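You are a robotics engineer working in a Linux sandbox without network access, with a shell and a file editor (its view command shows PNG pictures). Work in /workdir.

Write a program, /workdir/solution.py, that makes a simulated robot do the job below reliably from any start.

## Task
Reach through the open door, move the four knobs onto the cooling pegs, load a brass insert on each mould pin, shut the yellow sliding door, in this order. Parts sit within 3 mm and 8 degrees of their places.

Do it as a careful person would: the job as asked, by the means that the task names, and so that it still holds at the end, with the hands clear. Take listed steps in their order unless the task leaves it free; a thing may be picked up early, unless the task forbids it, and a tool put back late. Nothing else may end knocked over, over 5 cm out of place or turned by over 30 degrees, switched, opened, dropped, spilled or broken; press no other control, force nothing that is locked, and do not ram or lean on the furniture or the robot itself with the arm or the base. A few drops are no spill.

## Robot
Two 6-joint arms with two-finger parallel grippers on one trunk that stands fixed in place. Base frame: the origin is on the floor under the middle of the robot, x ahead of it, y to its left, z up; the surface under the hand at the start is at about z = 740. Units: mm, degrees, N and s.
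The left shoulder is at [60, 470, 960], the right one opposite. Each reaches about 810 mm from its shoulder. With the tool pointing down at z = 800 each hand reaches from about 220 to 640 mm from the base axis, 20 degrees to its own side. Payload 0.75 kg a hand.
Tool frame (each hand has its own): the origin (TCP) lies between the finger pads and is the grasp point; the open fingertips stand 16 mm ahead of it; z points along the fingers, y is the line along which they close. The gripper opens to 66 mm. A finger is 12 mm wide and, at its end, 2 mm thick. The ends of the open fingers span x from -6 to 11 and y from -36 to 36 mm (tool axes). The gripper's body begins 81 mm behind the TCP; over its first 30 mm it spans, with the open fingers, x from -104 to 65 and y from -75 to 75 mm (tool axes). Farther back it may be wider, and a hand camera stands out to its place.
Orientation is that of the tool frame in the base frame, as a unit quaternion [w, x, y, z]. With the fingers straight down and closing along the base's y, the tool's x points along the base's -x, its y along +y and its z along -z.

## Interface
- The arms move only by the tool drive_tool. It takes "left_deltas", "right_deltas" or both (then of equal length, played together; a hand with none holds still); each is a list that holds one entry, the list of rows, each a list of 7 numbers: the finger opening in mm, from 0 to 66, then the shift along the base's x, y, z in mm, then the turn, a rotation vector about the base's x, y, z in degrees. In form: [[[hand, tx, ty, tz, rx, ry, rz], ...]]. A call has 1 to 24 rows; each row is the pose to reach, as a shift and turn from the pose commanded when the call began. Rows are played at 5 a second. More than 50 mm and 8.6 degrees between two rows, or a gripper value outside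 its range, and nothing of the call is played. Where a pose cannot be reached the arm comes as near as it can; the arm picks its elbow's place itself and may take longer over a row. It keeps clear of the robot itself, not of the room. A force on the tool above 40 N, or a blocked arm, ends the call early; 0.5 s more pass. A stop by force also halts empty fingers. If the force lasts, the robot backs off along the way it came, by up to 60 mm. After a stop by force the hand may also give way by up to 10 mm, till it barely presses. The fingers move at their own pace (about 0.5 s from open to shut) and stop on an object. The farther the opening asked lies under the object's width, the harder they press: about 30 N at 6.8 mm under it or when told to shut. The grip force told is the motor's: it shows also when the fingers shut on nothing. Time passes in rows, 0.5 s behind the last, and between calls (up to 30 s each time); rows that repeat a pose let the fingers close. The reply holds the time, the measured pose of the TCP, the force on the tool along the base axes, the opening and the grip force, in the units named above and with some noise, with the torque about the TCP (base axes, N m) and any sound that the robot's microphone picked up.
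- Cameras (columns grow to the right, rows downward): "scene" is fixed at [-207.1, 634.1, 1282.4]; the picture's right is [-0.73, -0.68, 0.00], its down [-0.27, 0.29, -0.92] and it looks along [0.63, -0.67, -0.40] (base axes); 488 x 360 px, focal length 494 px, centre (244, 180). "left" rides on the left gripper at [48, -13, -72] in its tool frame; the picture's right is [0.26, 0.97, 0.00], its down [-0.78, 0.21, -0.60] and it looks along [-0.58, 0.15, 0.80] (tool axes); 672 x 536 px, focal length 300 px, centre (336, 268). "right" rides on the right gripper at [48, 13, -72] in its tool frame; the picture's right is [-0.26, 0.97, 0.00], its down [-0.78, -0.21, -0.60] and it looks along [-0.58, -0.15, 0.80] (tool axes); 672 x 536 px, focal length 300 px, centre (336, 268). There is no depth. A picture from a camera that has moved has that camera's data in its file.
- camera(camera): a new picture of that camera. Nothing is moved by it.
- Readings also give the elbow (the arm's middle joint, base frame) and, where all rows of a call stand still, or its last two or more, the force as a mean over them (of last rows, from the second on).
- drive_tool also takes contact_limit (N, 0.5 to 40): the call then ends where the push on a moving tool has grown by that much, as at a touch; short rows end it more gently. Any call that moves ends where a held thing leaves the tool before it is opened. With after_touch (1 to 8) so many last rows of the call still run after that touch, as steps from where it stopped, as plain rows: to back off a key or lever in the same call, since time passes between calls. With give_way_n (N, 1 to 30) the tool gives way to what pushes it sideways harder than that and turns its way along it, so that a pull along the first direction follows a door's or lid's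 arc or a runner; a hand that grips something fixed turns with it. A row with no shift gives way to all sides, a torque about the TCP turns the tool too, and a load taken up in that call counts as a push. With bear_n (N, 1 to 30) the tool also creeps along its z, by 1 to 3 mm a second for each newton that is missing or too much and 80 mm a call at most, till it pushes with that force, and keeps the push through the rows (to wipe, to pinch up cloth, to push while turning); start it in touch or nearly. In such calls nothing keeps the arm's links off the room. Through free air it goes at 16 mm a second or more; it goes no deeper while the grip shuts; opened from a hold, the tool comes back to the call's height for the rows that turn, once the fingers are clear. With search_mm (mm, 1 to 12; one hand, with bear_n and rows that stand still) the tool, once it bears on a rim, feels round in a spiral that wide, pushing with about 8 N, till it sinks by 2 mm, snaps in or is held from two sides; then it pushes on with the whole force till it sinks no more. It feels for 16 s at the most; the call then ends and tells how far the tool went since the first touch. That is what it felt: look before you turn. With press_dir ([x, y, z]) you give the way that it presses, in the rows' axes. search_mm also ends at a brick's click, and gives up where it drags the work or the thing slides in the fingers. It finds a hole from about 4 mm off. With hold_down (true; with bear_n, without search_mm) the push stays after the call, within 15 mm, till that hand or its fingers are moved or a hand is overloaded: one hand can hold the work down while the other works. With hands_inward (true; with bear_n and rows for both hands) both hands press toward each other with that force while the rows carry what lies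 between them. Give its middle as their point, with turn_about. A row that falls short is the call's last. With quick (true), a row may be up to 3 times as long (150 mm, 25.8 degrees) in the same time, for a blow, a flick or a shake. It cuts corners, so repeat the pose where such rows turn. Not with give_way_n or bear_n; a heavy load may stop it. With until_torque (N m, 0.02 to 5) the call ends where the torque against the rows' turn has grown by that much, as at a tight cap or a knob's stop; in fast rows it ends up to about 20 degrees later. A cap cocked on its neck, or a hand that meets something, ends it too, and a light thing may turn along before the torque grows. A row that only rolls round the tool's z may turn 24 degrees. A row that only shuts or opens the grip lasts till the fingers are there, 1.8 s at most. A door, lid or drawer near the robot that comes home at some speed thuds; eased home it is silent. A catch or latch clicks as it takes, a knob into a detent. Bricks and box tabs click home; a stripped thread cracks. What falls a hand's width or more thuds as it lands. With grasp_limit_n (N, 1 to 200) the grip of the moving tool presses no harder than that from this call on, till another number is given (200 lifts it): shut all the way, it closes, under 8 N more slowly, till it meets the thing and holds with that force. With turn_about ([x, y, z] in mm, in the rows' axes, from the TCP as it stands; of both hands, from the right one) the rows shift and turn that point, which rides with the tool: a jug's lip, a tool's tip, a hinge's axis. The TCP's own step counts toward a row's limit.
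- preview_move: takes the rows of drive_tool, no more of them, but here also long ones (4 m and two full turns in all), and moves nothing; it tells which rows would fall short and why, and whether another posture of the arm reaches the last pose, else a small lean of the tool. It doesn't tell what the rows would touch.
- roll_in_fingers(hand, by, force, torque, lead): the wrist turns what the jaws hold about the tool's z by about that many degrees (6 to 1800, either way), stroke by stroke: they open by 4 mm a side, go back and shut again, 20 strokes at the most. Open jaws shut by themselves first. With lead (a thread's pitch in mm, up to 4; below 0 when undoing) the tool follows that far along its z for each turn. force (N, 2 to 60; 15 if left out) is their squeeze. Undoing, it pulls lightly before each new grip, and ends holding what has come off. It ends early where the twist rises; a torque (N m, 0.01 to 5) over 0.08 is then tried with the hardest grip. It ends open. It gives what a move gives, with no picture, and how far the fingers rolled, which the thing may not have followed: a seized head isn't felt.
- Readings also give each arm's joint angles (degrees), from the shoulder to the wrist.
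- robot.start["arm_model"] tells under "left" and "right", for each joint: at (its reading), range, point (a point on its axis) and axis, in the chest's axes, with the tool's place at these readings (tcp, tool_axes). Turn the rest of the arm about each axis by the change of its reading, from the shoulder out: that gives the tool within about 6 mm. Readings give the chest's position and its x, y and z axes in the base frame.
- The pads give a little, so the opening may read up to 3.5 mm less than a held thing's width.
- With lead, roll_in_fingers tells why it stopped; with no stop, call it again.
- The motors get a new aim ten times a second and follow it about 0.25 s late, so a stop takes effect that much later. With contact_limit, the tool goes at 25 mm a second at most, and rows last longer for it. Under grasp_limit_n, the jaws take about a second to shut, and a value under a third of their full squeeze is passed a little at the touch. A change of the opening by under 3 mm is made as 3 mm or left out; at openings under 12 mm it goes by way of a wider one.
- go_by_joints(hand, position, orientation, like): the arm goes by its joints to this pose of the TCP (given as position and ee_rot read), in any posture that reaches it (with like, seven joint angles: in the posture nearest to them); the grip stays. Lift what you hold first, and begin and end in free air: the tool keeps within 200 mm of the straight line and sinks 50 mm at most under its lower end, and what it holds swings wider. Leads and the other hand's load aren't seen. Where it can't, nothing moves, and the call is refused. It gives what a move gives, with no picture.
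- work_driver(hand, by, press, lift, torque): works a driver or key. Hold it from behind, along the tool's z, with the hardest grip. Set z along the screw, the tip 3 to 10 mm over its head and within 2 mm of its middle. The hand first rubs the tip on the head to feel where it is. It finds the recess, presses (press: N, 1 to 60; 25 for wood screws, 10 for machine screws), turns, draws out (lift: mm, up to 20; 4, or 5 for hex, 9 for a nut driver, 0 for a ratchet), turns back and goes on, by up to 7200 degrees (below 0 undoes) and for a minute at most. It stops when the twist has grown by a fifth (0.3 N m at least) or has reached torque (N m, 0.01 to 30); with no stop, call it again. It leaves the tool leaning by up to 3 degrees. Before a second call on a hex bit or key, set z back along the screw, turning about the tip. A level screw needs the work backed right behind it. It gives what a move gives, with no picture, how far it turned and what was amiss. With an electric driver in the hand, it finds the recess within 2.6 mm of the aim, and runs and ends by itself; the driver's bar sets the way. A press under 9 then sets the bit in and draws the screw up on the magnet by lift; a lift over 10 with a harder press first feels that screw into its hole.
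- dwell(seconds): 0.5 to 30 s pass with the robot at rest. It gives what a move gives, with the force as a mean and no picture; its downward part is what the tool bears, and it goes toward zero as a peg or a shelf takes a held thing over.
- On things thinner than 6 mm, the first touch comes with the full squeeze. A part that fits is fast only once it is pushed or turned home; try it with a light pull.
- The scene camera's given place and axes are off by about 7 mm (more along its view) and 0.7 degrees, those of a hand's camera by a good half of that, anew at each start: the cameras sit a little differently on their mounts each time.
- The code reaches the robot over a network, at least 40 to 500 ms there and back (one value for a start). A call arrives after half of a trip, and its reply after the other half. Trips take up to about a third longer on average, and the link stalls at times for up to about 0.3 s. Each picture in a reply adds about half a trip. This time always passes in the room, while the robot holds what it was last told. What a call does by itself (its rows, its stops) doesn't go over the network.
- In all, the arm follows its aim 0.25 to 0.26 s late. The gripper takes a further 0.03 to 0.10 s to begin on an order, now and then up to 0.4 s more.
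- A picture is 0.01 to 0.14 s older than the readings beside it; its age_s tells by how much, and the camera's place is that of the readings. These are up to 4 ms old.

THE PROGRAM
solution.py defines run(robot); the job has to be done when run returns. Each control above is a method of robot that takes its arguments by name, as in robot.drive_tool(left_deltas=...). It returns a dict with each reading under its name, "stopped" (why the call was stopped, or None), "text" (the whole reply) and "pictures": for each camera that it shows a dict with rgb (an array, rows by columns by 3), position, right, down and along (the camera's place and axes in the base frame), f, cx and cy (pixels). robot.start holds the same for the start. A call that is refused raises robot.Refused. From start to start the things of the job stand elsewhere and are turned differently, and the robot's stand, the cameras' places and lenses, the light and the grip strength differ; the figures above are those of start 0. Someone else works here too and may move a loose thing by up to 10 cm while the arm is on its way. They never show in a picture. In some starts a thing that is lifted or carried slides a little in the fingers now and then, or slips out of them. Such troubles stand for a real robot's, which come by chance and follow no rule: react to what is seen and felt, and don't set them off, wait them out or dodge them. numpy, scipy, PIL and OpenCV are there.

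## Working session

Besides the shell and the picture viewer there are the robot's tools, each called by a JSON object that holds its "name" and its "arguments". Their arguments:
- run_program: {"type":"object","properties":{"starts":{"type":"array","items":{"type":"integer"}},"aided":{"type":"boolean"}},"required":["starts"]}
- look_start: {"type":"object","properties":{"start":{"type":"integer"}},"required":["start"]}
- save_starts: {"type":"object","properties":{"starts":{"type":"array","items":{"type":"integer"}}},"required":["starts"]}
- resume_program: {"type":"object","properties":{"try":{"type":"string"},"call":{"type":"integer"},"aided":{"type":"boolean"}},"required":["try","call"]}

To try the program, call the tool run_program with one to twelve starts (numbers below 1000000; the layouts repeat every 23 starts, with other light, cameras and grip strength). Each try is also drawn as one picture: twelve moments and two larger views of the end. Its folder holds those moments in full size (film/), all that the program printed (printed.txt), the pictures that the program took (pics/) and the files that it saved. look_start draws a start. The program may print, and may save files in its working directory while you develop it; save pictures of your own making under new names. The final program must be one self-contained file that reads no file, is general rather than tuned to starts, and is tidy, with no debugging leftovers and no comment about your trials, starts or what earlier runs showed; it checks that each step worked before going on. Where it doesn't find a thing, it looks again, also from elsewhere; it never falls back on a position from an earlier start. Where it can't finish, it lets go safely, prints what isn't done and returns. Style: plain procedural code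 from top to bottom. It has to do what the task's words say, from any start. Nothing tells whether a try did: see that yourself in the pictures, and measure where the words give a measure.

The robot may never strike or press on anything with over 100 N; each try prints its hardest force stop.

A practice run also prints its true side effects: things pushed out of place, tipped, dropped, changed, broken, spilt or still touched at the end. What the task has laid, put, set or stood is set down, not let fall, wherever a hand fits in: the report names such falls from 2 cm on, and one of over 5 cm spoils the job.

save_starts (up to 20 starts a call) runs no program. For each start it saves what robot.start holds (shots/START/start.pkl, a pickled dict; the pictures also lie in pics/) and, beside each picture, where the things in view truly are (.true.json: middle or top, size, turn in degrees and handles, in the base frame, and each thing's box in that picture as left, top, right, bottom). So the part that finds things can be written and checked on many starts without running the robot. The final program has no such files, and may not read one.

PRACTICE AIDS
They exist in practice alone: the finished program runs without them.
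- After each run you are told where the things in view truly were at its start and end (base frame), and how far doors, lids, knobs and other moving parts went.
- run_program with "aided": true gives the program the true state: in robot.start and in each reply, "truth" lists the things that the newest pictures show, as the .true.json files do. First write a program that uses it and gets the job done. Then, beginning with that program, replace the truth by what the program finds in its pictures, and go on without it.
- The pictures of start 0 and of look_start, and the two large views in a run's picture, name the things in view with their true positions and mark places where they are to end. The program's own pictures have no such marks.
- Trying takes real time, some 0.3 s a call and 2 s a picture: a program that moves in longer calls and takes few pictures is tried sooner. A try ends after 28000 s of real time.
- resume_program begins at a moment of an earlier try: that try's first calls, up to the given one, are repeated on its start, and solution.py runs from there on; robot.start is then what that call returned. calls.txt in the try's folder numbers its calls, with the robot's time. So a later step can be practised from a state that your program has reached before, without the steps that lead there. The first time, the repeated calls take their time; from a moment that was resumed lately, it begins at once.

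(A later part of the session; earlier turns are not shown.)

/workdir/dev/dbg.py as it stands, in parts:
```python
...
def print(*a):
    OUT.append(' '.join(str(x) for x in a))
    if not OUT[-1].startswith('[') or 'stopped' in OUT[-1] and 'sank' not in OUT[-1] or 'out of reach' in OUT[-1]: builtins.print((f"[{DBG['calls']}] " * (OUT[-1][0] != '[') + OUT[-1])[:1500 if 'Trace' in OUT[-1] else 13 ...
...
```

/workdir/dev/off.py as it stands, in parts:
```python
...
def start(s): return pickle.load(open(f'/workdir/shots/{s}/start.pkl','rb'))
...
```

View /workdir/pics/best.png

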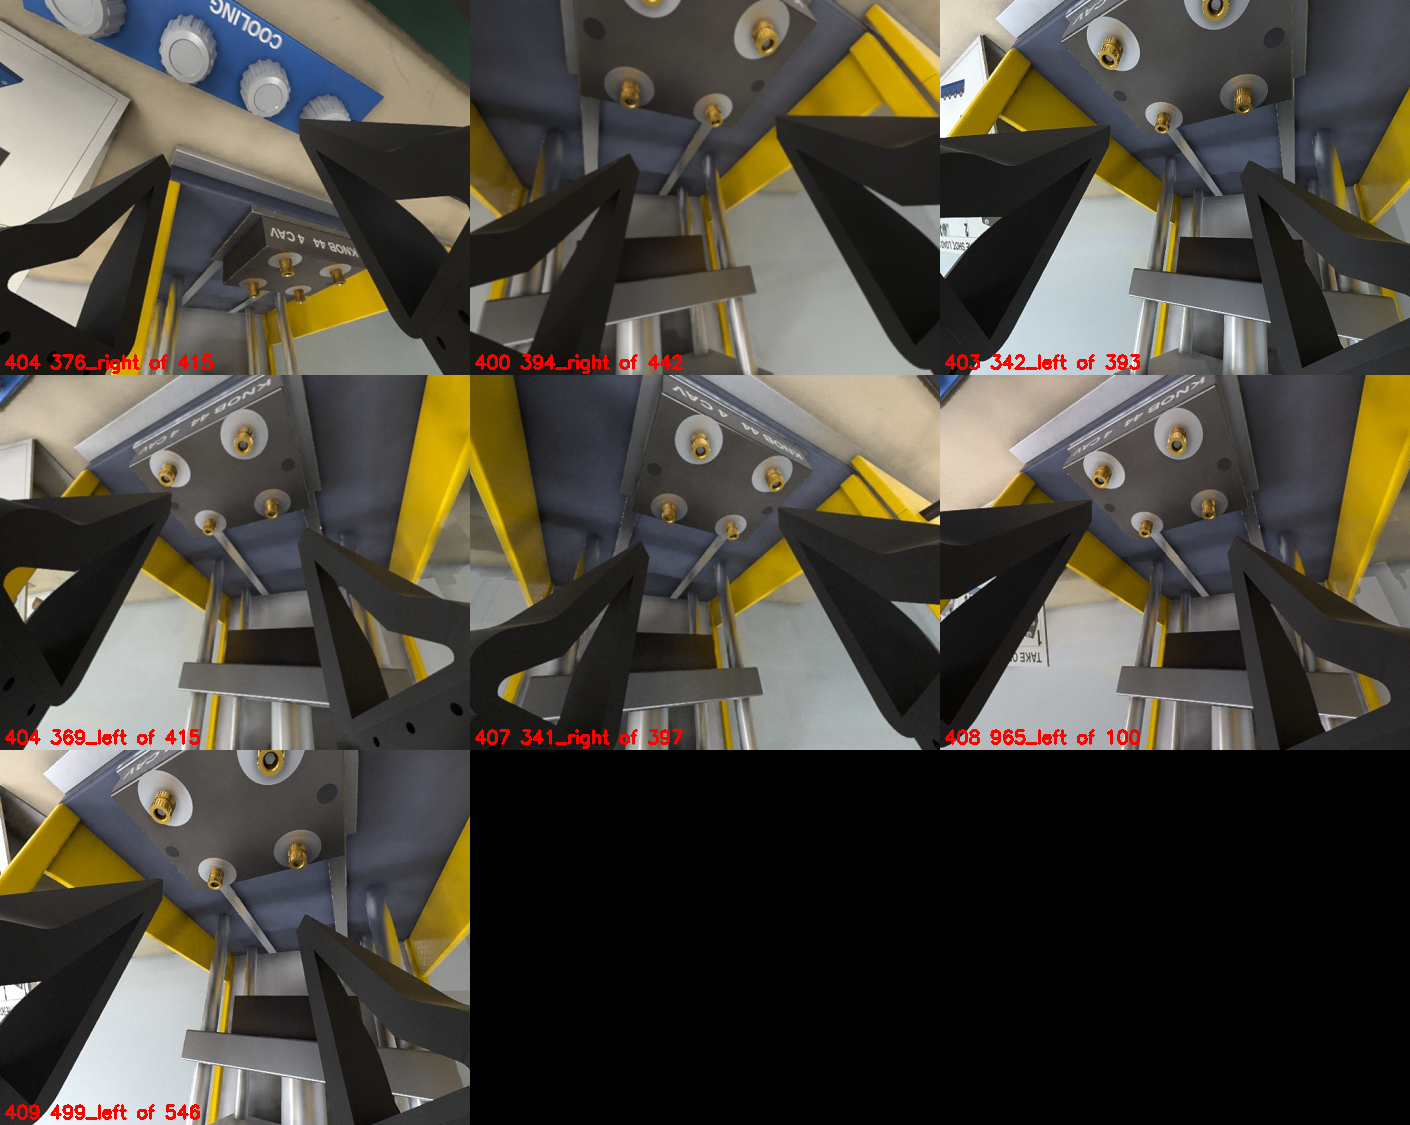

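```bash
cd /workdir && cat runs/052_start406/printed.txt | head -60; sed -n 100,135p runs/052_start406/calls.txt | cut -c1-220; ls runs/052_start406; ls runs/052_start406/pics/*.png | wc -l; cat dev/contact.py
```

```text
Setback: the knob slipped out of the fingers.
Setback: the knob slipped out of the fingers.
Setback: the knob does not show where it was.
Setback: no knob can be reached.
Setback: not all knobs were found.
Setback: no knob can be reached.
Setback: not all knobs were found.
Setback: no knob can be reached.
Setback: not all knobs were found.
Setback: not all knobs were found.
Giving up: not all knobs are on their pins.
Not done: the knobs are not all on the cooling pegs; the inserts are not all on the mould pins; the door is not shut.
100 194.4 s camera
101 208.0 s drive_tool
102 209.7 s drive_tool
103 209.9 s camera
104 212.2 s drive_tool
105 213.8 s drive_tool
106 215.3 s drive_tool
107 216.6 s drive_tool
108 218.2 s drive_tool
109 219.5 s drive_tool
110 221.1 s drive_tool
111 222.6 s drive_tool
112 223.9 s drive_tool
113 225.2 s drive_tool
114 225.4 s camera
115 227.2 s drive_tool
116 228.8 s drive_tool
117 230.1 s drive_tool
118 231.4 s drive_tool
119 232.7 s drive_tool
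120 234.0 s drive_tool
121 235.5 s drive_tool
122 237.8 s drive_tool
123 238.0 s camera
124 242.6 s drive_tool
125 244.1 s drive_tool
126 245.6 s drive_tool
127 247.8 s drive_tool
128 249.3 s drive_tool
129 249.5 s camera
130 262.0 s drive_tool
131 262.2 s camera
132 270.4 s drive_tool
133 270.6 s camera
134 280.4 s drive_tool
135 284.3 s drive_tool
calls.txt
film
film.png
pics
printed.txt
solution.py
170
# contact.py RUN START from to : small pictures
import sys,glob,cv2,numpy as np
d=glob.glob(f'/workdir/runs/{int(sys.argv[1]):03d}_start{sys.argv[2]}')[0]; ims=[]
for p in sorted(glob.glob(d+'/pics/*.png'),key=lambda p:int(p.split('/')[-1].split('_')[0])):
    n=int(p.split('/')[-1].split('_')[0])
    if int(sys.argv[3])<=n<=int(sys.argv[4]):
        im=cv2.resize(cv2.imread(p),(310,247),interpolation=cv2.INTER_AREA); cv2.putText(im,p.split('/')[-1][:5],(4,240),0,.6,(0,0,255),2); ims.append(im)
while len(ims)%6: ims.append(np.zeros_like(ims[0]))
cv2.imwrite('/workdir/pics/last.png',np.vstack([np.hstack(ims[k:k+6]) for k in range(0,len(ims),6)]))
```

```bash
cd /workdir && cat src/p5.py | sed -n 1,215p
```

```text
# ---------------------------------------------------------------------------------------------
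# Looking round
# ---------------------------------------------------------------------------------------------
def inspect(world, spot):
    """Take a picture of a point (base frame) from 200 mm or more, with the arm that best can.
    Returns the view, or None if there is no good one."""
    attitudes = hand_attitude(YAWS[::2, None], np.arange(-10.0, 41.0, 10.0)).reshape(-1, 3, 3)
    choices = []
    for arm, farther in product(world.arms, (0.0, 1.0)):
        positions = spot - attitudes @ (np.array([24.0, 0.0, 135.0]) + farther * np.array([-8, 0, 70]))
        costs = pose_costs(world, arm, solids(world), positions, attitudes, 130.0, (-15.0, 0.0))
        eyes = positions + attitudes @ arm.mount[0]
        costs += ((angle_between(eyes - spot, UP) - 22) / 15) ** 2 + 0.7 * arm.parked + 3 * farther
        hidden = distance_to(solids(world, world.parts, keep_free=False),
                             np.linspace(spot + 25 * UP, eyes, 25)).min(0) < 3
        best = np.argmin(np.where(hidden, np.inf, costs))
        choices.append((np.inf if hidden[best] else costs[best], arm, positions[best], attitudes[best]))
    cost, arm, position, attitude = cheapest(choices)
    if cost == np.inf:
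        return None
    travel(world, arm, position, attitude, 66.0)
    try:
        return look(world, arm)
    except Setback:
        return None


def well_supported(view, frame, least):
    fitting, shown = view.support[frame]
    return fitting >= least and fitting > 0.55 * shown


def fit_machine(world, views):
    """Find the cameras' mounts and the machine in these views, which take turns between the
    hands. True if the machine fits them."""
    if not all([measure_mount(world, views[k::2]) for k in range(2)]):
        return False
    for view in views:
        measure_attitude(world, view)
    for view in views:
        set_camera(world, view)
    search_frame(world, views, "machine", np.arange(400, 601, 50), np.arange(-250, 251, 50), 50)
    views = [view for view in views if locate(world, view)]
    for view in views:
        study(world, view)
    return sum(well_supported(view, "machine", 40) for view in views) >= 2


def find_machine(world):
    """Draw the hands back from the machine and turn them till their pictures show where it is."""
    views = [new_view(arm, world.robot.start["pictures"][arm.name]) for arm in world.arms]
    prior = world.cov
    for x, yaw, lean in ((245, 50, 0), (225, 20, -12), (215, 70, 0), (205, -10, -8), (230, 35, 10)):
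        world.state, world.cov, world.parts = np.zeros(len(prior)), prior.copy(), []
        try:
            for arm in world.arms:
                position, axes = forward(arm, arm.q)
                position[0] = x
                go(world, arm, inverse(arm, position, axes))
                go(world, arm, inverse(arm, position, hand_attitude(-arm.side * yaw, lean)))
            views += [take_view(world, arm) for arm in world.arms]
            if fit_machine(world, views):
                return
        except Setback as trouble:
            print(f"Setback: {trouble}.")
    raise GiveUp("the machine was not found")


def missing(world):
    return [kind for kind in (KNOB, INSERT) if len(parts_of(world, kind)) < 4]


def places_to_search(world):
    """Points just above the table, the bed and the mould, and how likely a missing part is to be at
    each: most of all near where it was lost, or else where such parts belong."""
    spots = np.pad(grid(range(-260, 160, 30), range(-420, 481, 30)), ((0, 0), (0, 1)))
    x, y, _ = spots.T
    front = x < BOXES["door"][1][0]
    spots = spots[front | ((y > BOXES["bed"][2][1]) == door_aside(world))]
    places = placed(world.state, "machine", spots)
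    places[:, 2] = floor_under(world, places) + 12
    places = places[distance_to(solids(world, [*world.parts, "pins"], keep_free=False), places) > 3]
    usual = (-20, 290, 0) if door_aside(world) else (0, 0, 0) if among(KNOB, missing(world)) else (-170, 220, 0)
    focus = placed(world.state, "machine", usual) if world.lost_at is None else world.lost_at
    return places, 1 / (100 ** 2 + np.square(places - focus)[:, :2].sum(1))


def shown_well(world, view, places):
    """At which of these places a part could hardly be overlooked in a view."""
    eye = view.camera.position
    whole = in_picture(view, places + circle(np.zeros(3), view.camera.axes[:, 2], 14.0, 4)[:, None]).all(0)
    return (whole & well_placed(view, places) & (np.linalg.norm(places - eye, axis=1) < 330)
            & in_sight(eye, in_the_way(world, view, ("pins",)), places))


def search(world):
    """Look where a missing part is most likely to be and no picture has shown yet, and so on till
    all the parts are known."""
    places, chances = places_to_search(world)
    apart = np.linalg.norm(places[:, None] - places, axis=-1)
    world.searched = True
    for _ in range(24):
        if not missing(world) or not chances.any():
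            break
        best = np.argmax(np.exp(-(apart / 45) ** 2) @ chances * (chances > 0))
        view = inspect(world, places[best] - 12 * UP)
        chances[apart[best] < 45] = 0
        if view:
            chances[shown_well(world, view, places)] = 0
        world.lost |= {KNOB.name} if among(KNOB, missing(world)) else set()
    if missing(world):
        world.lost.add(missing(world)[0].name)
        world.setbacks += 0 if loose_parts(world, world.turn_of) else 2
        raise Setback(f"not all {missing(world)[0].name}s were found")


def look_again(world, parts):
    """Look at each of these parts anew, and forget those that don't show. Where one lies in the
    room kept for the leaflet, the leaflet must stand farther back."""
    for part in parts:
        part.view, part.distance = None, np.inf
    for part in parts:
        before = part.centre
        if part.view is None:
            inspect(world, part.centre)
        x, y, _ = in_machine(world, part.centre)
        if part.view is None:
            forget(world, part)
        elif y < LEAFLET_ROOM[0][1][1] and np.linalg.norm(part.centre - before) < 5:
            back = x + part.kind.radius + 8 - LEAFLET_ROOM[0][0][0]
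            world.leaflet_back = max(world.leaflet_back, min(back, 115.0))


# ---------------------------------------------------------------------------------------------
# Taking a part and setting it down
# ---------------------------------------------------------------------------------------------
def roomy_grip(world, arm, part, attitude, top):
    """The set of the fingers and the grip point, moved a little if that gives them more room."""
    shifts = np.pad(grid(np.linspace(-1, 1, 5), np.linspace(-1, 1, 5)), ((0, 0), (0, 1)))
    choices = []
    for fingers in finger_sets(world, part):
        points = grip_point(part, top) + fingers.slack * shifts + fingers.rise * UP
        lowest = points - attitude @ fingers.pad + (fingers.rises[0] - 1) * UP
        room = clearance(arm, solids(world, [part]), inverse(arm, lowest, attitude), fingers.opening)
        costs = fingers.cost + room_cost(np.minimum(room, 4.5)) + 1.6 * np.linalg.norm(shifts, axis=1)
        choices.append((costs.min(), fingers, points[costs.argmin()]))
    return cheapest(choices)[1:]


def reach_round(world, arm, point, fingers, allowed):
    """Bring the open fingers down to a point or till they bear on something, which may keep them
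    off it by as much as allowed."""
    def remaining():
        position, axes = tool_pose(world, arm)
        return point - position - axes @ fingers.pad

    out = way_out(tool_pose(world, arm)[1], fingers.slant)
    for _ in range(14):
        miss = remaining()
        aside = miss - miss[2] * out
        if np.linalg.norm(aside) < 1.3 and abs(miss[2]) < 1.6:
            break
        nudge(world, arm, aside + out * max(miss[2], -7.0 if np.linalg.norm(aside) < 3.5 else -1.0))
        if np.linalg.norm(remaining() - miss) < 0.6 and np.linalg.norm(arm.force) > 15:
            relax(world, arm)
            break
    if np.linalg.norm(remaining()) > allowed:
        raise Setback("the fingers do not get round the part")


def pick(world, arm, part, attitude, top):
    """Grip a part and lift it. If it doesn't show from just above the grip, it is looked at from
    elsewhere; if it is still in its place, that is trusted in the next attempt."""
    kind, planned, axis = part.kind, part.centre, part.axis

    def over(height):
        return point - attitude @ fingers.pad + height * way_out(attitude, fingers.slant)

    fingers, point = roomy_grip(world, arm, part, attitude, top)
    travel(world, arm, over(HOVER), attitude, fingers.opening)
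    part.distance = np.inf
    if look(world, arm) is not part.view and not part.trusted:
        look_again(world, [part])
        part.trusted = np.linalg.norm(part.centre - planned) < 4
        raise Setback(f"the {kind.name} does not show where it was")
    part.trusted, part.doubt = False, 0
    sense = np.sign(part.axis @ axis) if kind.reversible else 1.0
    if np.linalg.norm(part.centre - planned) > 6 or angle_between(sense * part.axis, axis) > 12:
        raise Setback(f"the {kind.name} lies otherwise than it seemed")
    if lying(part):
        turn = about(2, np.degrees(np.cross(axis, sense * part.axis)[2]))
        attitude, top = turn @ attitude, turn @ top
    fingers, point = roomy_grip(world, arm, part, attitude, top)
    arm.opening = fingers.opening
    glide(world, arm, over(18.0), attitude)
    reach_round(world, arm, point, fingers, 9.0)
    look(world, arm)
    set_fingers(world, arm, 2 * kind.radius + 4)
    reach_round(world, arm, point, fingers, 4.0)
    position, axes = tool_pose(world, arm)
    set_fingers(world, arm, 0.0)
    if not kind.gaps[0] < arm.gap < kind.gaps[1]:
        raise Setback(f"the fingers missed the {kind.name}")
    by_ends = abs(top @ axes[:, 1]) > 0.7
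    arm.held, arm.cocked, arm.gripped_at = part, False, (part.centre - position) @ axes * [1, 0, 1]
    arm.grip = arm.gripped_at, unit(top @ axes * ([0, 1, 0] if by_ends else [1, 0, 1]))
    carry_along(world, arm)
    glide(world, arm, position + HOVER * way_out(axes, fingers.slant), axes)
    look(world, arm)


def held_miss(world, arm, target):
    """The shift that would bring the held part to rest on a target."""
```

```bash
cd /workdir && python3 dev/contact.py 52 406 99 156 && cat build.sh && cat dev/camlist.py && python3 dev/camlist.py 52 406 475 -10 95 160
```

```text
#!/bin/bash
# build.sh [RUN CALL [door]]
cd /workdir
R=None
if [ -n "$1" ]; then R="('$(ls -d /workdir/runs/$1*| tail -1)/dbg.pkl', $2${3:+, 1})"; fi
(cat src/p[0-9].py; echo; echo "RESUME = $R"; echo "DROPS = (${DROPS:-0,0,0})"; cat dev/dbg.py) > solution.py
python3 -c "import solution"
# camlist.py RUN START X Y [from to]: call / picture, eye in the machine's frame
import json,glob,sys,numpy as np
d=f'/workdir/runs/{int(sys.argv[1]):03d}_start{sys.argv[2]}'
L=[l.split() for l in open(d+'/calls.txt')]
cams=[(int(l[0]),float(l[1])) for l in L if l[3]=='camera']
f=[p for p in sorted(glob.glob(d+'/pics/*.json'),key=lambda p:int(p.split('/')[-1].split('_')[0])) if not p.split('/')[-1].startswith('000')]
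a,b=(int(x) for x in sys.argv[5:7]) if len(sys.argv)>5 else (0,9999)
out=[]
for (c,t),p in zip(cams,f):
    j=json.load(open(p)); e=np.array(j['position'])-[float(sys.argv[3]),float(sys.argv[4]),0]
    if a<=c<=b: out.append(f"{c}/{p.split('/')[-1][:5]} {e[0]:.0f},{e[1]:.0f},{e[2]:.0f}")
print('; '.join(out))
100/124_r -87,-48,965; 103/128_r -23,-9,937; 114/140_r -24,-8,900; 123/150_r -22,-8,938; 129/157_r -80,-73,1023; 131/160_r -173,-106,935; 133/162_r -199,-145,943; 140/171_l -66,68,938; 146/178_r -276,-164,950; 148/181_r -189,50,901; 151/184_r -83,-58,952; 154/188_r -257,-205,960; 156/190_r -289,-28,936
```

View /workdir/pics/last.png

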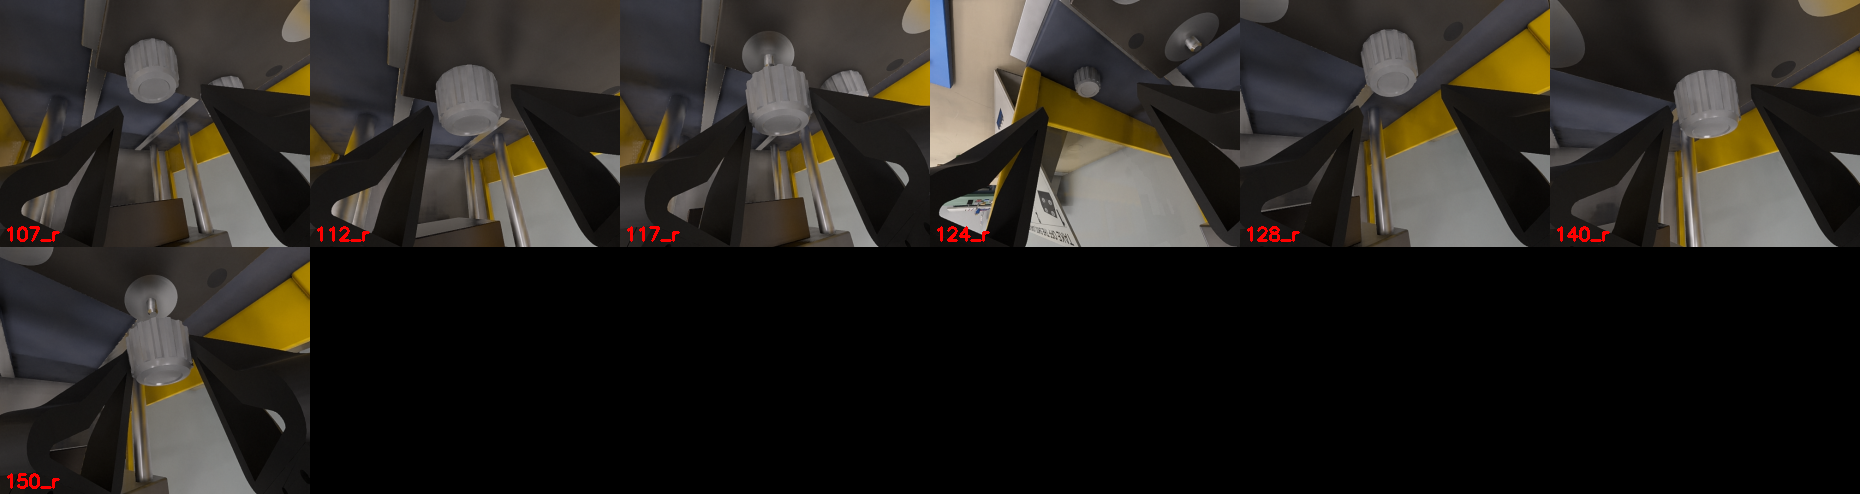

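```bash
cd /workdir && cat > solution.py <<'EOF'
def run(robot):
    print(robot.start.get("text"))
    r = robot.camera(camera="scene")
    for t in r.get("truth", []) if isinstance(r.get("truth"), list) else [r.get("truth")]:
        print(t)
EOF
```

```text
(no output)
```

{"name": "resume_program", "arguments": {"try": "052_start406", "call": 124, "aided": true}}

```text
start 406: the program ran to its end; ended at 243 s after 1 calls; force stops 0; side effects: none; picture: runs/053_start406/film.png
truly, at the start (base frame, mm): fluted knob middle [455.0, 9.0, 849.0], turned -86.0 degrees; brass insert middle [325.0, 82.0, 749.0], turned 23.0 degrees; fluted knob middle [433.0, -54.0, 849.0], turned -90.0 degrees; brass insert middle [396.0, 2.0, 763.0], turned 56.0 degrees; fluted knob middle [517.0, 33.0, 849.0], turned -90.0 degrees; brass insert middle [320.0, 296.0, 749.0], turned -127.0 degrees; fluted knob middle [517.0, -54.0, 849.0], turned -90.0 degrees; brass insert middle [349.0, -78.0, 749.0], turned 84.0 degrees; yellow sliding door middle [394.0, 373.0, 1003.0], slid to 395.0 (shut 0.0, open 395.0); leaflet middle [493.0, -462.0, 873.0], turned -82.0 degrees
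truly, at the end (base frame, mm): fluted knob middle [282.0, -95.0, 766.0], turned -106.0 degrees; brass insert middle [325.0, 82.0, 749.0], turned 23.0 degrees; fluted knob middle [282.0, -165.0, 766.0], turned -92.0 degrees; brass insert middle [396.0, 2.0, 763.0], turned 56.0 degrees; fluted knob middle [87.0, -182.0, 70.0], turned -29.0 degrees; brass insert middle [320.0, 296.0, 749.0], turned -127.0 degrees; fluted knob middle [494.0, -176.0, 792.0], turned 10.0 degrees; brass insert middle [349.0, -78.0, 749.0], turned 84.0 degrees; yellow sliding door middle [394.0, 373.0, 1003.0], slid to 395.0 (shut 0.0, open 395.0); leaflet middle [493.0, -462.0, 873.0], turned -82.0 degrees
truly, parts that move: yellow sliding door slides from 0 (shut) to 395 (open) mm: 395 at the start, 395 to 395 on the way, 395 at the end
time_s: 242.6
left_position: [199.4, 423.9, 978.4]
left_ee_rot: [-0.017, 0.171, 0.985, 0.027]
left_wrist_force: [0.0, -0.4, 0.8]
left_wrist_torque: [0.0, 0.0, -0.01]
left_finger_gap: 53.6
left_finger_force: 0.1
left_joint angles: [21.9, -38.3, 0.0, 138.8, -2.6, 82.2, 2.5]
left_elbow: [-69.0, 521.8, 1232.0]
right_position: [406.7, -27.2, 905.3]
right_ee_rot: [0.122, -0.211, 0.968, 0.063]
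right_wrist_force: [1.0, 1.2, 0.7]
right_wrist_torque: [-0.07, 0.09, -0.04]
right_finger_gap: 0.0
right_finger_force: 26.0
right_joint angles: [53.2, 34.6, 0.0, 70.0, -4.1, 60.2, 30.1]
right_elbow: [191.2, -293.9, 1173.1]
right joints allow a turn about the tool's z of: [140.0, -200.0]
chest position: [0.1, -0.0, 960.0]
chest axes: [[1.0, 0.0, 0.0], [0.0, 1.0, 0.0], [0.0, 0.0, 1.0]]
heard: thud
stopped in row 12 (right hand): the held thing left the tool; the commanded pose is now the measured one
{'name': 'fluted knob', 'centre': [282.0, -95.0, 766.0], 'size': [44.0, 41.0, 28.0], 'yaw': -106.0, 'tilt': 0, 'foot_top_z': [752.0, 780.0]}
{'name': 'brass insert', 'centre': [325.0, 82.0, 749.0], 'size': [16.0, 16.0, 18.0], 'yaw': 23.0, 'tilt': 0, 'foot_top_z': [740.0, 758.0]}
{'name': 'fluted knob', 'centre': [282.0, -165.0, 766.0], 'size': [44.0, 41.0, 28.0], 'yaw': -92.0, 'tilt': 0, 'foot_top_z': [752.0, 780.0]}
{'name': 'brass insert', 'centre': [396.0, 2.0, 763.0], 'size': [16.0, 16.0, 18.0], 'yaw': 56.0, 'tilt': 0, 'foot_top_z': [754.0, 772.0]}
{'name': 'fluted knob', 'centre': [78.0, -130.0, 153.0], 'size': [44.0, 41.0, 28.0], 'yaw': 73.0, 'tilt': 160, 'foot_top_z': [131.0, 176.0]}
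{'name': 'brass insert', 'centre': [320.0, 296.0, 749.0], 'size': [16.0, 16.0, 18.0], 'yaw': -127.0, 'tilt': 0, 'foot_top_z': [740.0, 758.0]}
{'name': 'fluted knob', 'centre': [494.0, -176.0, 792.0], 'size': [44.0, 41.0, 28.0], 'yaw': 10.0, 'tilt': 0, 'foot_top_z': [778.0, 806.0]}
{'name': 'brass insert', 'centre': [349.0, -78.0, 749.0], 'size': [16.0, 16.0, 18.0], 'yaw': 84.0, 'tilt': 0, 'foot_top_z': [740.0, 758.0]}
{'name': 'yellow sliding door', 'centre': [394.0, 373.0, 1003.0], 'handles': [[349.0, 225.0, 930.0]], 'moves': 'slides', 'axis': [0.0, 1.0, 0.0], 'now': 395.0, 'shut_open': [0.0, 395.0]}
{'name': 'leaflet', 'centre': [493.0, -462.0, 873.0], 'size': [420.0, 193.0, 265.0], 'yaw': -82.0, 'tilt': 0, 'foot_top_z': [740.0, 1005.0]}
```

```bash
cd /workdir && cat src/p[0-9].py > solution.py && cat src/p3.py
```

```text
# ---------------------------------------------------------------------------------------------
# Room for the arm, and paths
# ---------------------------------------------------------------------------------------------
def hand_spheres(arm, gap):
    """Centres (tool frame) and radii of spheres that cover the hand and what it holds."""
    spheres = [(x, side * (gap / 2 + y), z, 0.04 * (16.5 - z))
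               for z, back, front, inner, outer in FINGER_SECTIONS for side in (-1, 1)
               for x in (back, (back + front) / 2, front) for y in (inner, outer)]
    spheres += [*BODY_SPHERES, (55, 15 * arm.side, -80, 19)]
    if arm.held:
        centre, axis = arm.grip
        spheres += [(*point, 0) for r, h in arm.held.kind.rings
                    for point in circle(centre + h * axis, axis, r, 10)]
    spheres = np.array(spheres, float)
    return spheres[:, :3], spheres[:, 3]


def arm_cones(world, arm):
    elbow, wrist, position, _ = chain(arm, true_joints(world, arm))
    return [((a + b) / 2, unit(b - a), np.linalg.norm(b - a) / 2 + 25, radius, radius)
            for a, b, radius in ((arm.shoulder, elbow, 50), (elbow, wrist, 50), (wrist, position, 110))]


def other_arm(world, arm):
    return world.arms[arm is world.arms[0]]


def clearance(arm, obstacles, joints, gap):
    """The least distance of the arm from the obstacles at each of these sets of joint angles."""
    centres, radii = hand_spheres(arm, gap)
    radii = np.append(radii, [38] * 4 + [48])
    room = []
    for batch in np.split(joints, range(40, len(joints), 40)):
        elbow, wrist, position, axes = chain(arm, batch)
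        points = np.concatenate([position[:, None] + centres @ axes.transpose(0, 2, 1),
                                 np.linspace(wrist, elbow, 6, axis=1)[:, 1:]], axis=1)
        room.append((distance_to(obstacles, points) - radii).min(1))
    return np.concatenate(room)


def reachable(joints):
    return np.all((joints > JOINT_LOW) & (joints < JOINT_HIGH), axis=-1)


def posture_cost(joints):
    """Low for postures far from a straight elbow, a straight wrist and a twisted hand."""
    return ((np.maximum(90 - joints[..., 2], 0) / 32) ** 2 + np.maximum(35 - joints[..., 4], 0) / 10
            + np.maximum(joints[..., 4] - 100, 0) / 15 + np.log1p((joints[..., 3] / 70) ** 2)
            + np.log1p((joints[..., 5] / 80) ** 2))


def way(start, end):
    """About how far the parts of the hand travel between two sets of joint angles."""
    return np.linalg.norm((end - start) * [9, 9, 7, 3, 4, 2], axis=-1)


def hand_marks(arm, joints):
    """Where the TCP and the hand's farthest corner are."""
    positions, attitudes = forward(arm, joints)
    return np.stack([positions, positions + attitudes @ [-100.0, 0.0, -110.0]], axis=-2)


def waypoints(world, arm, ends):
    """Joint angles drawn by chance round the ends of a move and between them, mostly farther back
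    and higher. Some keep the hand's attitude and some the wrist's joints."""
    draw = world.random
    between = ends[0] + np.clip(draw.uniform(-0.6, 1.6, (400, 1)), 0, 1) * (ends[1] - ends[0])
    positions, attitudes = forward(arm, between)
    size = draw.uniform(0.2, 1, (400, 1)) * np.linspace(0.8, 1.6, 400)[:, None]
    nodes = inverse(arm, positions + size * draw.uniform((-170, -120, -20), (30, 120, 170), (400, 3)),
                    rotation(size * draw.normal(0, 10, (400, 3))) @ attitudes)
    nodes[::2, 3:] = between[::2, 3:] + size[::2] * draw.normal(0, 15, (200, 3))
    return nodes[reachable(nodes)]


def in_steps(start, end, step):
    return np.linspace(start, end, 2 + int(way(start, end) / step))[1:]


def free_steps(clear, start, end):
    """The steps from start straight toward end as far as they are clear, and whether all are."""
    steps = in_steps(start, end, 10.0)
    for first in range(0, len(steps), 12):
        good = clear(steps[first:first + 12])
        if not good.all():
            return steps[:first + np.argmin(good)], False
    return steps, True


def grow_route(clear, ends, nodes):
    """Grow routes from both ends toward the nodes and toward each other. Returns the first whole
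    route, or None."""
    trees = [[ends[:1]], [ends[1:]]]
    for turn, aim in enumerate(nodes):
        grown = {}
        for side in (turn % 2, 1 - turn % 2):
            tips = np.array([route[-1] for route in trees[side]])
            route = trees[side][np.argmin(way(tips, aim))]
            steps, whole = free_steps(clear, route[-1], aim)
            if whole and grown:
                grown[side] = route
                return np.vstack([grown[0], grown[1][::-1]])
            if len(steps) < 3:
                break
            aim = steps[-1 if whole else -2]
            grown[side] = np.vstack([route, aim])
            trees[side].append(grown[side])
    return None


def straightened(clear, route):
    """The route with its corners cut, seen from its last point."""
    stops = np.vstack([route[:1], *(in_steps(a, b, 70.0) for a, b in zip(route, route[1:]))])
    kept = [len(stops) - 1]
    while kept[-1]:
        kept.append(next(k for k in range(kept[-1])
                         if k == kept[-1] - 1 or free_steps(clear, stops[kept[-1]], stops[k])[1]))
    return stops[kept]


def find_path(world, arm, goal):
    """Joint angles to pass through so that the arm keeps clear of everything."""
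    obstacles = solids(world, extra=arm_cones(world, other_arm(world, arm)))
    gap = max(arm.gap, arm.opening)
    ends = np.array([true_joints(world, arm), goal])
    room_at_ends, marks_at_ends = clearance(arm, obstacles, ends, gap), hand_marks(arm, ends)

    def clear(joints):
        gone = np.linalg.norm(hand_marks(arm, joints)[:, None] - marks_at_ends, axis=-1).max(-1)
        needed = np.min(room_at_ends - 1.5 + gone * margin / 180, axis=1)
        return clearance(arm, obstacles, joints, gap) >= np.minimum(needed, margin)

    for margin in (22.0, 15.0, 9.0):
        if free_steps(clear, *ends)[1]:
            return ends[1:]
        nodes = waypoints(world, arm, ends)
        route = grow_route(clear, ends, nodes[clear(nodes)])
        if route is not None:
            return straightened(clear, straightened(clear, route))[1:]
    raise Setback(f"the {arm.name} arm finds no free path")


# ---------------------------------------------------------------------------------------------
# Moving. A joint only follows once its command leads it by its play, so the commands do.
# ---------------------------------------------------------------------------------------------
def play(world, arm, commands, **options):
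    """Send commanded joint angles as rows. Returns why the arm was stopped, or None."""
    start, start_axes = forward(arm, arm.command)
    positions, attitudes = forward(arm, np.asarray(commands))
    rows = np.column_stack([np.full(len(positions), arm.opening), positions - start,
                            rotation_vector(attitudes @ start_axes.T)])
    before = arm.q
    try:
        reply = world.robot.drive_tool(**{arm.name + "_deltas": [rows.tolist()]}, **options)
    except world.robot.Refused as refusal:
        raise Setback(f"a move of the {arm.name} arm was refused: {refusal}") from refusal
    for each in world.arms:
        take_reading(each, reply)
    fell_short = "out of reach" in reply["text"]
    arm.command = arm.q.copy() if reply["stopped"] or fell_short else np.array(commands[-1])
    world.clicked |= "click" in reply["text"]
    world.leaning = "leant on" in reply["text"]
    loosen_arm(world, arm, way(before, arm.q))
    carry_along(world, arm)
    if fell_short and way(arm.q, commands[-1]) > 20:
        return "it does not reach"
    return reply["stopped"]


def carry_along(world, arm):
    if arm.held:
        position, axes = tool_pose(world, arm)
        arm.held.centre, arm.held.axis = position + axes @ arm.grip[0], axes @ arm.grip[1]


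def joint_play(arm):
    """Half of each joint's dead band; the shoulder's grows with the load."""
    reach = np.linalg.norm((forward(arm, arm.q)[0] - arm.shoulder)[:2])
    return PLAY + [0, 0.0009 * reach, 0, 0, 0, 0]


def short_steps(arm, commands):
    """The commands after the first, with more put between those too far apart for a row."""
    positions, attitudes = forward(arm, commands)
    shifts = np.linalg.norm(np.diff(positions, axis=0), axis=1)
    turns = np.linalg.norm(rotation_vector(attitudes[1:] @ attitudes[:-1].transpose(0, 2, 1)), axis=1)
    return np.concatenate([np.linspace(start, end, 2 + int(max(shift / 45, turn / 7.5)))[1:]
                           for start, end, shift, turn in zip(commands, commands[1:], shifts, turns)])


def follow(world, arm, changes):
    """Take the joints through these changes, one a row."""
    start, half_play, was_leaning = arm.q, joint_play(arm), world.leaning
    lead, last, commands = arm.command - start, np.zeros(6), []
    for change in changes:
        turning = np.abs(change - last) > 0.025
        ahead = np.sign(change - last)
        lead = np.where(turning, ahead * np.maximum(half_play, ahead * lead), lead)
        last = np.where(turning, change, last)
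        commands.append(start + change + lead)
    commands = short_steps(arm, np.array([arm.command, *commands, commands[-1]]))
    for batch in np.array_split(commands, 1 + (len(commands) - 1) // 22):
        stopped = play(world, arm, batch)
        if arm.held and arm.gap < arm.held.kind.gaps[0]:
            raise Setback(f"the {arm.held.kind.name} slipped out of the fingers")
        if stopped:
            raise Setback(f"the {arm.name} arm was stopped: {stopped}")
        if world.leaning and not was_leaning:
            raise Setback(f"the {arm.name} arm touches something")
    moved = arm.q - start
    free = (np.abs(moved) > 0.12) & (np.sign(lead) * (last - moved) < 0.6 * np.abs(last) + 0.1)
    arm.command = np.where(free, arm.q + np.sign(lead) * half_play, arm.command)


def go(world, arm, goal, pace=28.0):
    """Move straight in the joints to these true angles, by about pace mm a row."""
    change = goal - true_joints(world, arm)
    steps = np.array([0.5] + [1.0] * int(way(0, change) / pace) + [0.5])
    follow(world, arm, np.outer(np.cumsum(steps) / steps.sum(), change))


def nudge(world, arm, shift):
    """Shift the TCP a little, with the wrist's joints left as they are."""
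    joints = true_joints(world, arm)
    positions = forward(arm, joints + np.vstack([np.zeros(6), 0.01 * np.eye(6)[:3]]))[0]
    joints[:3] += 0.85 * np.linalg.solve((positions[1:] - positions[0]).T / 0.01, shift)
    go(world, arm, joints, pace=4.0)


def glide(world, arm, position, axes, pace=7.0):
    """Move the TCP straight to a pose nearby, by about pace mm a row."""
    start, start_axes = tool_pose(world, arm)
    turn = rotation_vector(axes @ start_axes.T)
    count = 2 + int((np.linalg.norm(position - start) + 3 * np.linalg.norm(turn)) / pace)
    share = np.linspace(0, 1, count + 1)[1:, None]
    joints = inverse(arm, start + share * (position - start), rotation(share * turn) @ start_axes)
    if not np.all((joints > JOINT_LOW - 7) & (joints < JOINT_HIGH + 7)):
        raise Setback(f"the {arm.name} arm does not reach")
    follow(world, arm, joints - true_joints(world, arm))


def lift(world, arm, rise):
    position, axes = tool_pose(world, arm)
    glide(world, arm, position + rise * UP, axes)


def relax(world, arm):
    """Take back whatever the command leads the joints by, so that the hand no longer presses."""
    play(world, arm, np.linspace(arm.command, arm.q, 5)[1:])


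def set_fingers(world, arm, opening):
    """Open or shut the fingers. A stop by force halts them, so then they are told once more."""
    arm.opening = opening
    if play(world, arm, [arm.command] * 3):
        play(world, arm, [arm.command] * 3)


def travel(world, arm, position, axes, opening):
    """Go to a pose on a free path, with the other arm out of the way. The fingers close to this
    opening on the way, or open to it there."""
    idle = other_arm(world, arm)
    if not idle.parked:
        park(world, idle)
    arm.parked, arm.opening = False, min(arm.opening, opening)
    take_path(world, arm, inverse(arm, position, axes))
    if arm.opening < opening:
        set_fingers(world, arm, opening)


def take_path(world, arm, goal):
    for joints in find_path(world, arm, goal):
        go(world, arm, joints)


def park(world, arm):
    position = arm.shoulder + [150, 60 * arm.side, 20]
    take_path(world, arm, inverse(arm, position, hand_attitude(20 * arm.side, 0)))
    arm.parked = True


def take_view(world, arm):
    view = new_view(arm, world.robot.camera(camera=arm.name)["pictures"][arm.name])
    arm.q = view.q
    carry_along(world, arm)
    return view


def look(world, arm):
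    view = take_view(world, arm)
    study(world, view)
    return view
```

```bash
cd /workdir && for s in 400 401 402 403 404 405 407 408 409 410 411; do echo "== $s: $(tail -1 runs/052_start$s/calls.txt)"; cat runs/052_start$s/printed.txt; done; python3 dev/camlist.py 52 411 475 -10 0 330; grep -v "drive_tool$\|camera$" runs/052_start411/calls.txt | head
```

```text
== 400: 396 723.5 s drive_tool
Setback: the knob has turned in the fingers.
Done.
== 401: 543 953.1 s drive_tool
Setback: not all inserts were found.
Done.
== 402: 347 631.2 s drive_tool
Done.
== 403: 348 646.5 s drive_tool
Done.
== 404: 370 705.0 s drive_tool
Setback: the knob lies otherwise than it seemed.
Setback: the insert does not show where it was.
Done.
== 405: 374 695.3 s drive_tool
Done.
== 407: 353 588.4 s drive_tool
Done.
== 408: 945 2170.4 s drive_tool
Setback: not all inserts were found.
Setback: the knob slipped out of the fingers.
Setback: not all inserts were found.
Setback: the knob does not show where it was.
Setback: not all inserts were found.
Setback: the knob slipped out of the fingers.
Setback: not all inserts were found.
Setback: the knob does not show where it was.
Setback: not all inserts were found.
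Done.
== 409: 495 952.0 s drive_tool
Setback: the knob slipped out of the fingers.
Setback: the knob lies otherwise than it seemed.
Done.
== 410: 354 600.8 s drive_tool
Done.
== 411: 393 660.5 s drive_tool
Setback: the right arm was stopped: stopped in row 5 (right hand): the force on the tool passed its limit at 42 N (the readings are from after the stop); the commanded pose is now the measured one.
Setback: the knob slipped out of the fingers.
Done.
5/006_l -251,22,1103; 6/007_r -254,-148,1178; 10/013_r -24,-147,1018; 12/015_r -43,-168,964; 17/021_r -40,-167,928; 21/026_r -40,-166,962; 24/030_r -193,-209,894; 26/033_r -192,-203,870; 41/051_r -187,-199,848; 44/055_r -188,-200,883; 49/061_r -31,-95,946; 55/068_r -29,-97,913; 59/073_r -30,-99,946; 62/077_r -199,-207,893; 64/080_r -198,-210,866; 74/092_r -194,-204,842; 77/095_r -195,-202,880; 81/100_r 25,-168,944; 87/107_r 24,-168,912; 91/112_r 26,-167,948; 94/116_r -167,-261,872; 96/118_r -168,-261,852; 106/130_r -206,-370,951; 109/133_r 15,-99,920; 114/139_r 17,-102,892; 118/143_r 18,-102,927; 123/149_r -189,-325,848; 125/152_r -189,-323,828; 135/163_r -185,-321,803; 138/166_r -189,-323,839; 142/171_r -198,-318,953; 144/173_r -199,-210,964; 146/175_r -205,-402,971; 150/180_r -180,-35,857; 156/187_r -182,-29,830; 160/191_r -181,-29,864; 163/194_r 23,-166,959; 165/196_r 24,-168,941; 176/208_r 27,-166,916; 179/212_r 28,-166,952; 184/217_r -227,130,815; 190/224_r -227,134,783; 194/228_r -228,134,818; 197/231_r -1,-61,918; 199/234_r 0,-61,901; 210/245_r 2,-60,875; 213/249_r 0,-63,908; 219/255_r -17,17,892; 224/261_r -21,18,854; 229/266_r -20,18,886; 231/268_r -176,-100,895; 233/270_r -173,-102,854; 242/280_r -172,-101,841; 245/283_r -174,-102,875; 249/288_r -185,-145,864; 255/294_r -184,-144,826; 259/298_r -183,-142,863; 262/301_r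 -47,-167,967; 264/304_r -46,-170,952; 274/314_r -41,-168,925; 277/317_r -42,-170,959; 283/324_l -68,184,877; 288/329_l -62,182,843; 292/334_l -63,179,878; 296/338_l -76,22,880; 298/340_l -78,18,853; 305/347_l -78,17,840; 308/351_l -79,17,872; 315/358_r -148,-38,845; 320/364_r -144,-37,816; 325/369_r -145,-35,853; 328/372_r -58,-92,955; 330/374_r -57,-95,939
```

```bash
cd /workdir && sed -n 92,108p runs/052_start411/calls.txt; cat dev/picsheet.py; python3 dev/picsheet.py 52 411 112 116 118 130 171 175
```

```text
92 154.1 s drive_tool
93 156.7 s drive_tool
94 156.8 s camera
95 159.4 s drive_tool
96 159.5 s camera
97 161.8 s drive_tool
98 163.3 s drive_tool
99 164.7 s drive_tool
100 166.9 s drive_tool
101 168.3 s drive_tool
102 169.8 s drive_tool
103 171.8 s drive_tool
104 174.8 s drive_tool
105 176.2 s drive_tool
106 176.3 s camera
107 179.7 s drive_tool
108 184.5 s drive_tool
import sys,glob,cv2,numpy as np
d=glob.glob(f'/workdir/runs/{int(sys.argv[1]):03d}_start{sys.argv[2]}')[0]; ims=[]
for n in sys.argv[3:]:
    p=glob.glob(f'{d}/pics/{int(n):03d}_*.png')[0]
    im=cv2.resize(cv2.imread(p),(470,375),interpolation=cv2.INTER_AREA); cv2.putText(im,p.split('/')[-1][:-4],(4,18),0,.6,(0,0,255),2); ims.append(im)
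while len(ims)%4: ims.append(np.zeros_like(ims[0]))
cv2.imwrite('/workdir/pics/last.png',np.vstack([np.hstack(ims[k:k+4]) for k in range(0,len(ims),4)]))
```

View /workdir/pics/last.png

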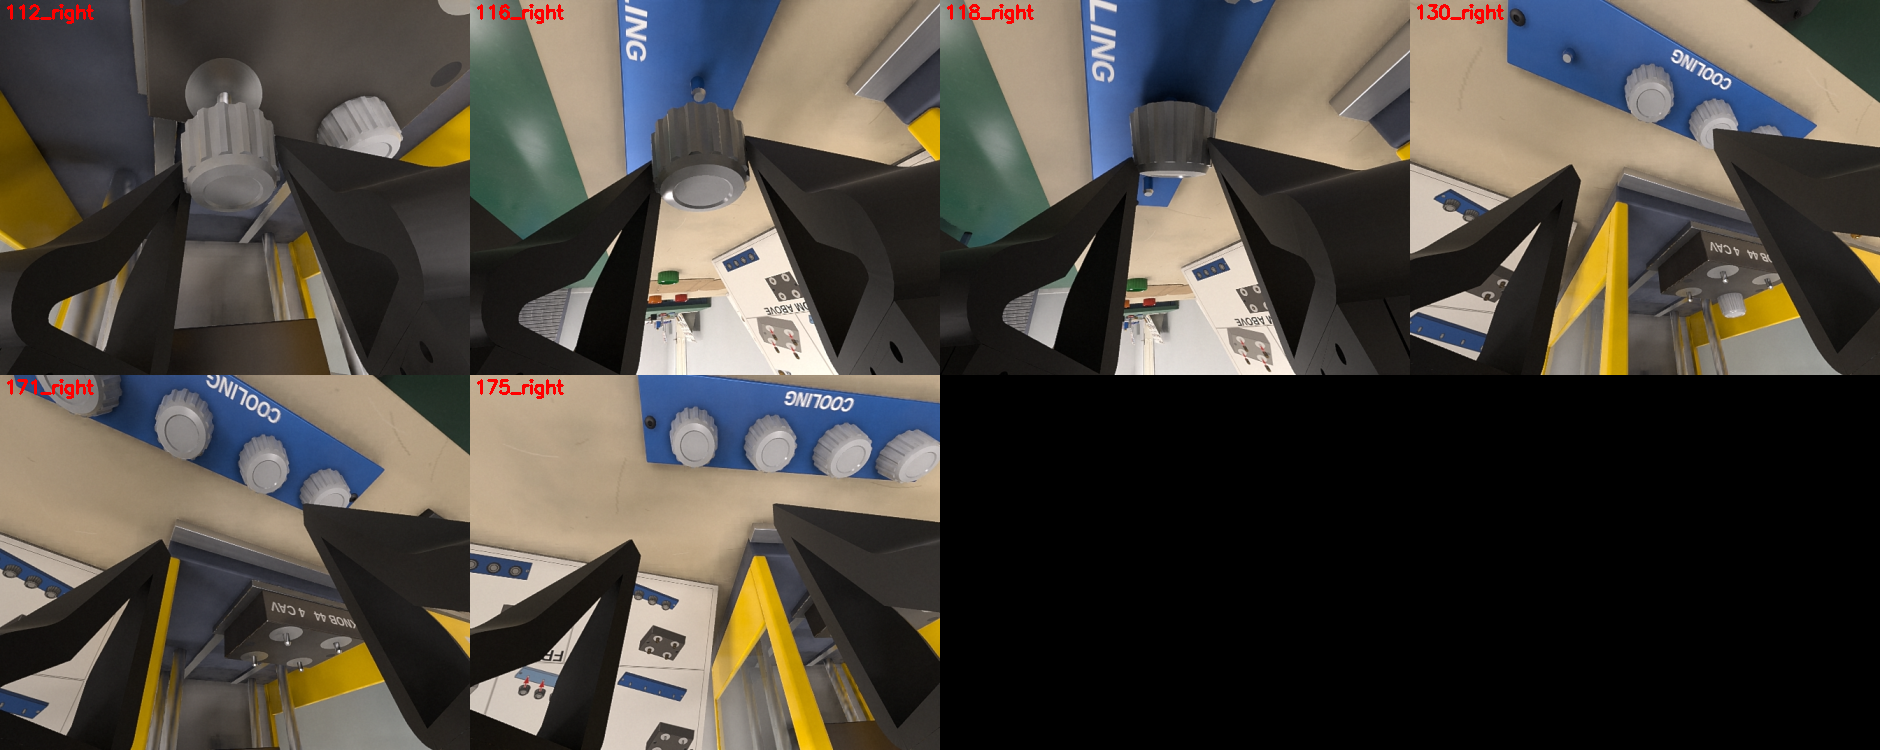

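```bash
cd /workdir && cat > solution.py <<'EOF'
def run(robot):
    print("\n".join(l for l in robot.start.get("text").split("\n") if not l.startswith(("left", "chest"))))
    r = robot.camera(camera="right")
    for t in r.get("truth", []):
        if "knob" in t["name"]: print(t)
EOF
cat dev/t90.py
```

```text
# replay saved search pictures of an unaided run through the vision code
import sys,glob,json,pickle,cv2,numpy as np
src=''.join(open(f).read() for f in sorted(glob.glob('/workdir/src/p[0-9].py')))
exec(src)
np.set_printoptions(precision=1,suppress=True)
D=pickle.load(open('/workdir/runs/051_start329/dbg.pkl','rb'))
key=min(k for k,s in D['snaps'].items() if s[3]=='insert'); snap=D['snaps'][key]
kinds=dict(knob=KNOB,insert=INSERT)
parts=[SimpleNamespace(**dict(p,kind=kinds[p['kind']],view=None)) for p in snap[0]]
arms=[SimpleNamespace(**dict(a,held=None)) for a in snap[1]]
w=SimpleNamespace(robot=None,parts=parts,arms=arms,turn_of=INSERT,**snap[2])
print([(p.kind.name,in_machine(w,p.centre)) for p in w.parts], w.lost)
_f=forget
def forget(world,p): print('   forget',p.kind.name,in_machine(world,p.centre),p.axis); _f(world,p)
for p in sorted(glob.glob('/workdir/runs/043_start329/pics/*.png'),key=lambda p:int(p.split('/')[-1].split('_')[0])):
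    n=int(p.split('/')[-1].split('_')[0])
    if not int(sys.argv[1])<=n<=int(sys.argv[2]): continue
    j=json.load(open(p[:-4]+'.json')); j['rgb']=cv2.imread(p)[...,::-1]
    arm=w.arms['right' in p]; axes=picture_axes(j)@arm.mount[1].T
    arm.q=inverse(arm,np.array(j['position'])-axes@arm.mount[0],axes); arm.gap=66.0; loosen_arm(w,arm,120)
    v=new_view(arm,j); before=list(w.parts)
    try: study(w,v)
    except Setback as e: print(n,e); continue
    for q in w.parts:
        if not among(q,before): print(n,'new',q.kind.name,in_machine(w,q.centre),q.axis,'score %.2f shown %.2f dist %.0f'%(q.score,q.shown,q.distance),project(v.camera,q.centre))
        elif q.doubt: print(n,'doubt',q.kind.name,in_machine(w,q.centre),project(v.camera,q.centre))
```

{"name": "resume_program", "arguments": {"try": "052_start411", "call": 96, "aided": true}}

```text
start 411: the program ran to its end; ended at 160 s after 1 calls; force stops 0; side effects: ip knob is still touched; picture: runs/054_start411/film.png
truly, at the start (base frame, mm): fluted knob middle [509.0, -72.0, 849.0], turned -83.0 degrees; brass insert middle [410.0, 149.0, 749.0], turned 167.0 degrees; fluted knob middle [483.0, -153.0, 849.0], turned -90.0 degrees; brass insert middle [333.0, 20.0, 761.0], turned -138.0 degrees; fluted knob middle [567.0, -66.0, 849.0], turned -90.0 degrees; brass insert middle [292.0, 203.0, 749.0], turned 127.0 degrees; fluted knob middle [567.0, -153.0, 849.0], turned -90.0 degrees; brass insert middle [447.0, 25.0, 763.0], turned -62.0 degrees; yellow sliding door middle [444.0, 273.0, 1003.0], slid to 395.0 (shut 0.0, open 395.0)
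truly, at the end (base frame, mm): fluted knob middle [333.0, -265.0, 766.0], turned -152.0 degrees; brass insert middle [410.0, 149.0, 749.0], turned 167.0 degrees; fluted knob middle [332.0, -195.0, 766.0], turned -91.0 degrees; brass insert middle [333.0, 20.0, 761.0], turned -138.0 degrees; fluted knob middle [567.0, -66.0, 849.0], turned -90.0 degrees; brass insert middle [292.0, 203.0, 749.0], turned 127.0 degrees; fluted knob middle [334.0, -343.0, 775.0], turned 179.0 degrees; brass insert middle [447.0, 25.0, 763.0], turned -62.0 degrees; yellow sliding door middle [444.0, 273.0, 1003.0], slid to 395.0 (shut 0.0, open 395.0); leaflet middle [612.0, -574.0, 873.0], turned -104.0 degrees
truly, parts that move: yellow sliding door slides from 0 (shut) to 395 (open) mm: 395 at the start, 395 to 395 on the way, 395 at the end
taken
{'name': 'fluted knob', 'centre': [333.0, -265.0, 766.0], 'size': [44.0, 41.0, 28.0], 'yaw': -152.0, 'tilt': 0, 'foot_top_z': [752.0, 780.0]}
{'name': 'fluted knob', 'centre': [332.0, -195.0, 766.0], 'size': [44.0, 41.0, 28.0], 'yaw': -91.0, 'tilt': 0, 'foot_top_z': [752.0, 780.0]}
{'name': 'fluted knob', 'centre': [567.0, -66.0, 849.0], 'size': [44.0, 41.0, 28.0], 'yaw': -90.0, 'tilt': 0, 'foot_top_z': [835.0, 863.0]}
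{'name': 'fluted knob', 'centre': [334.0, -343.0, 775.0], 'size': [44.0, 41.0, 28.0], 'yaw': 179.0, 'tilt': 32, 'foot_top_z': [751.0, 800.0]}
```

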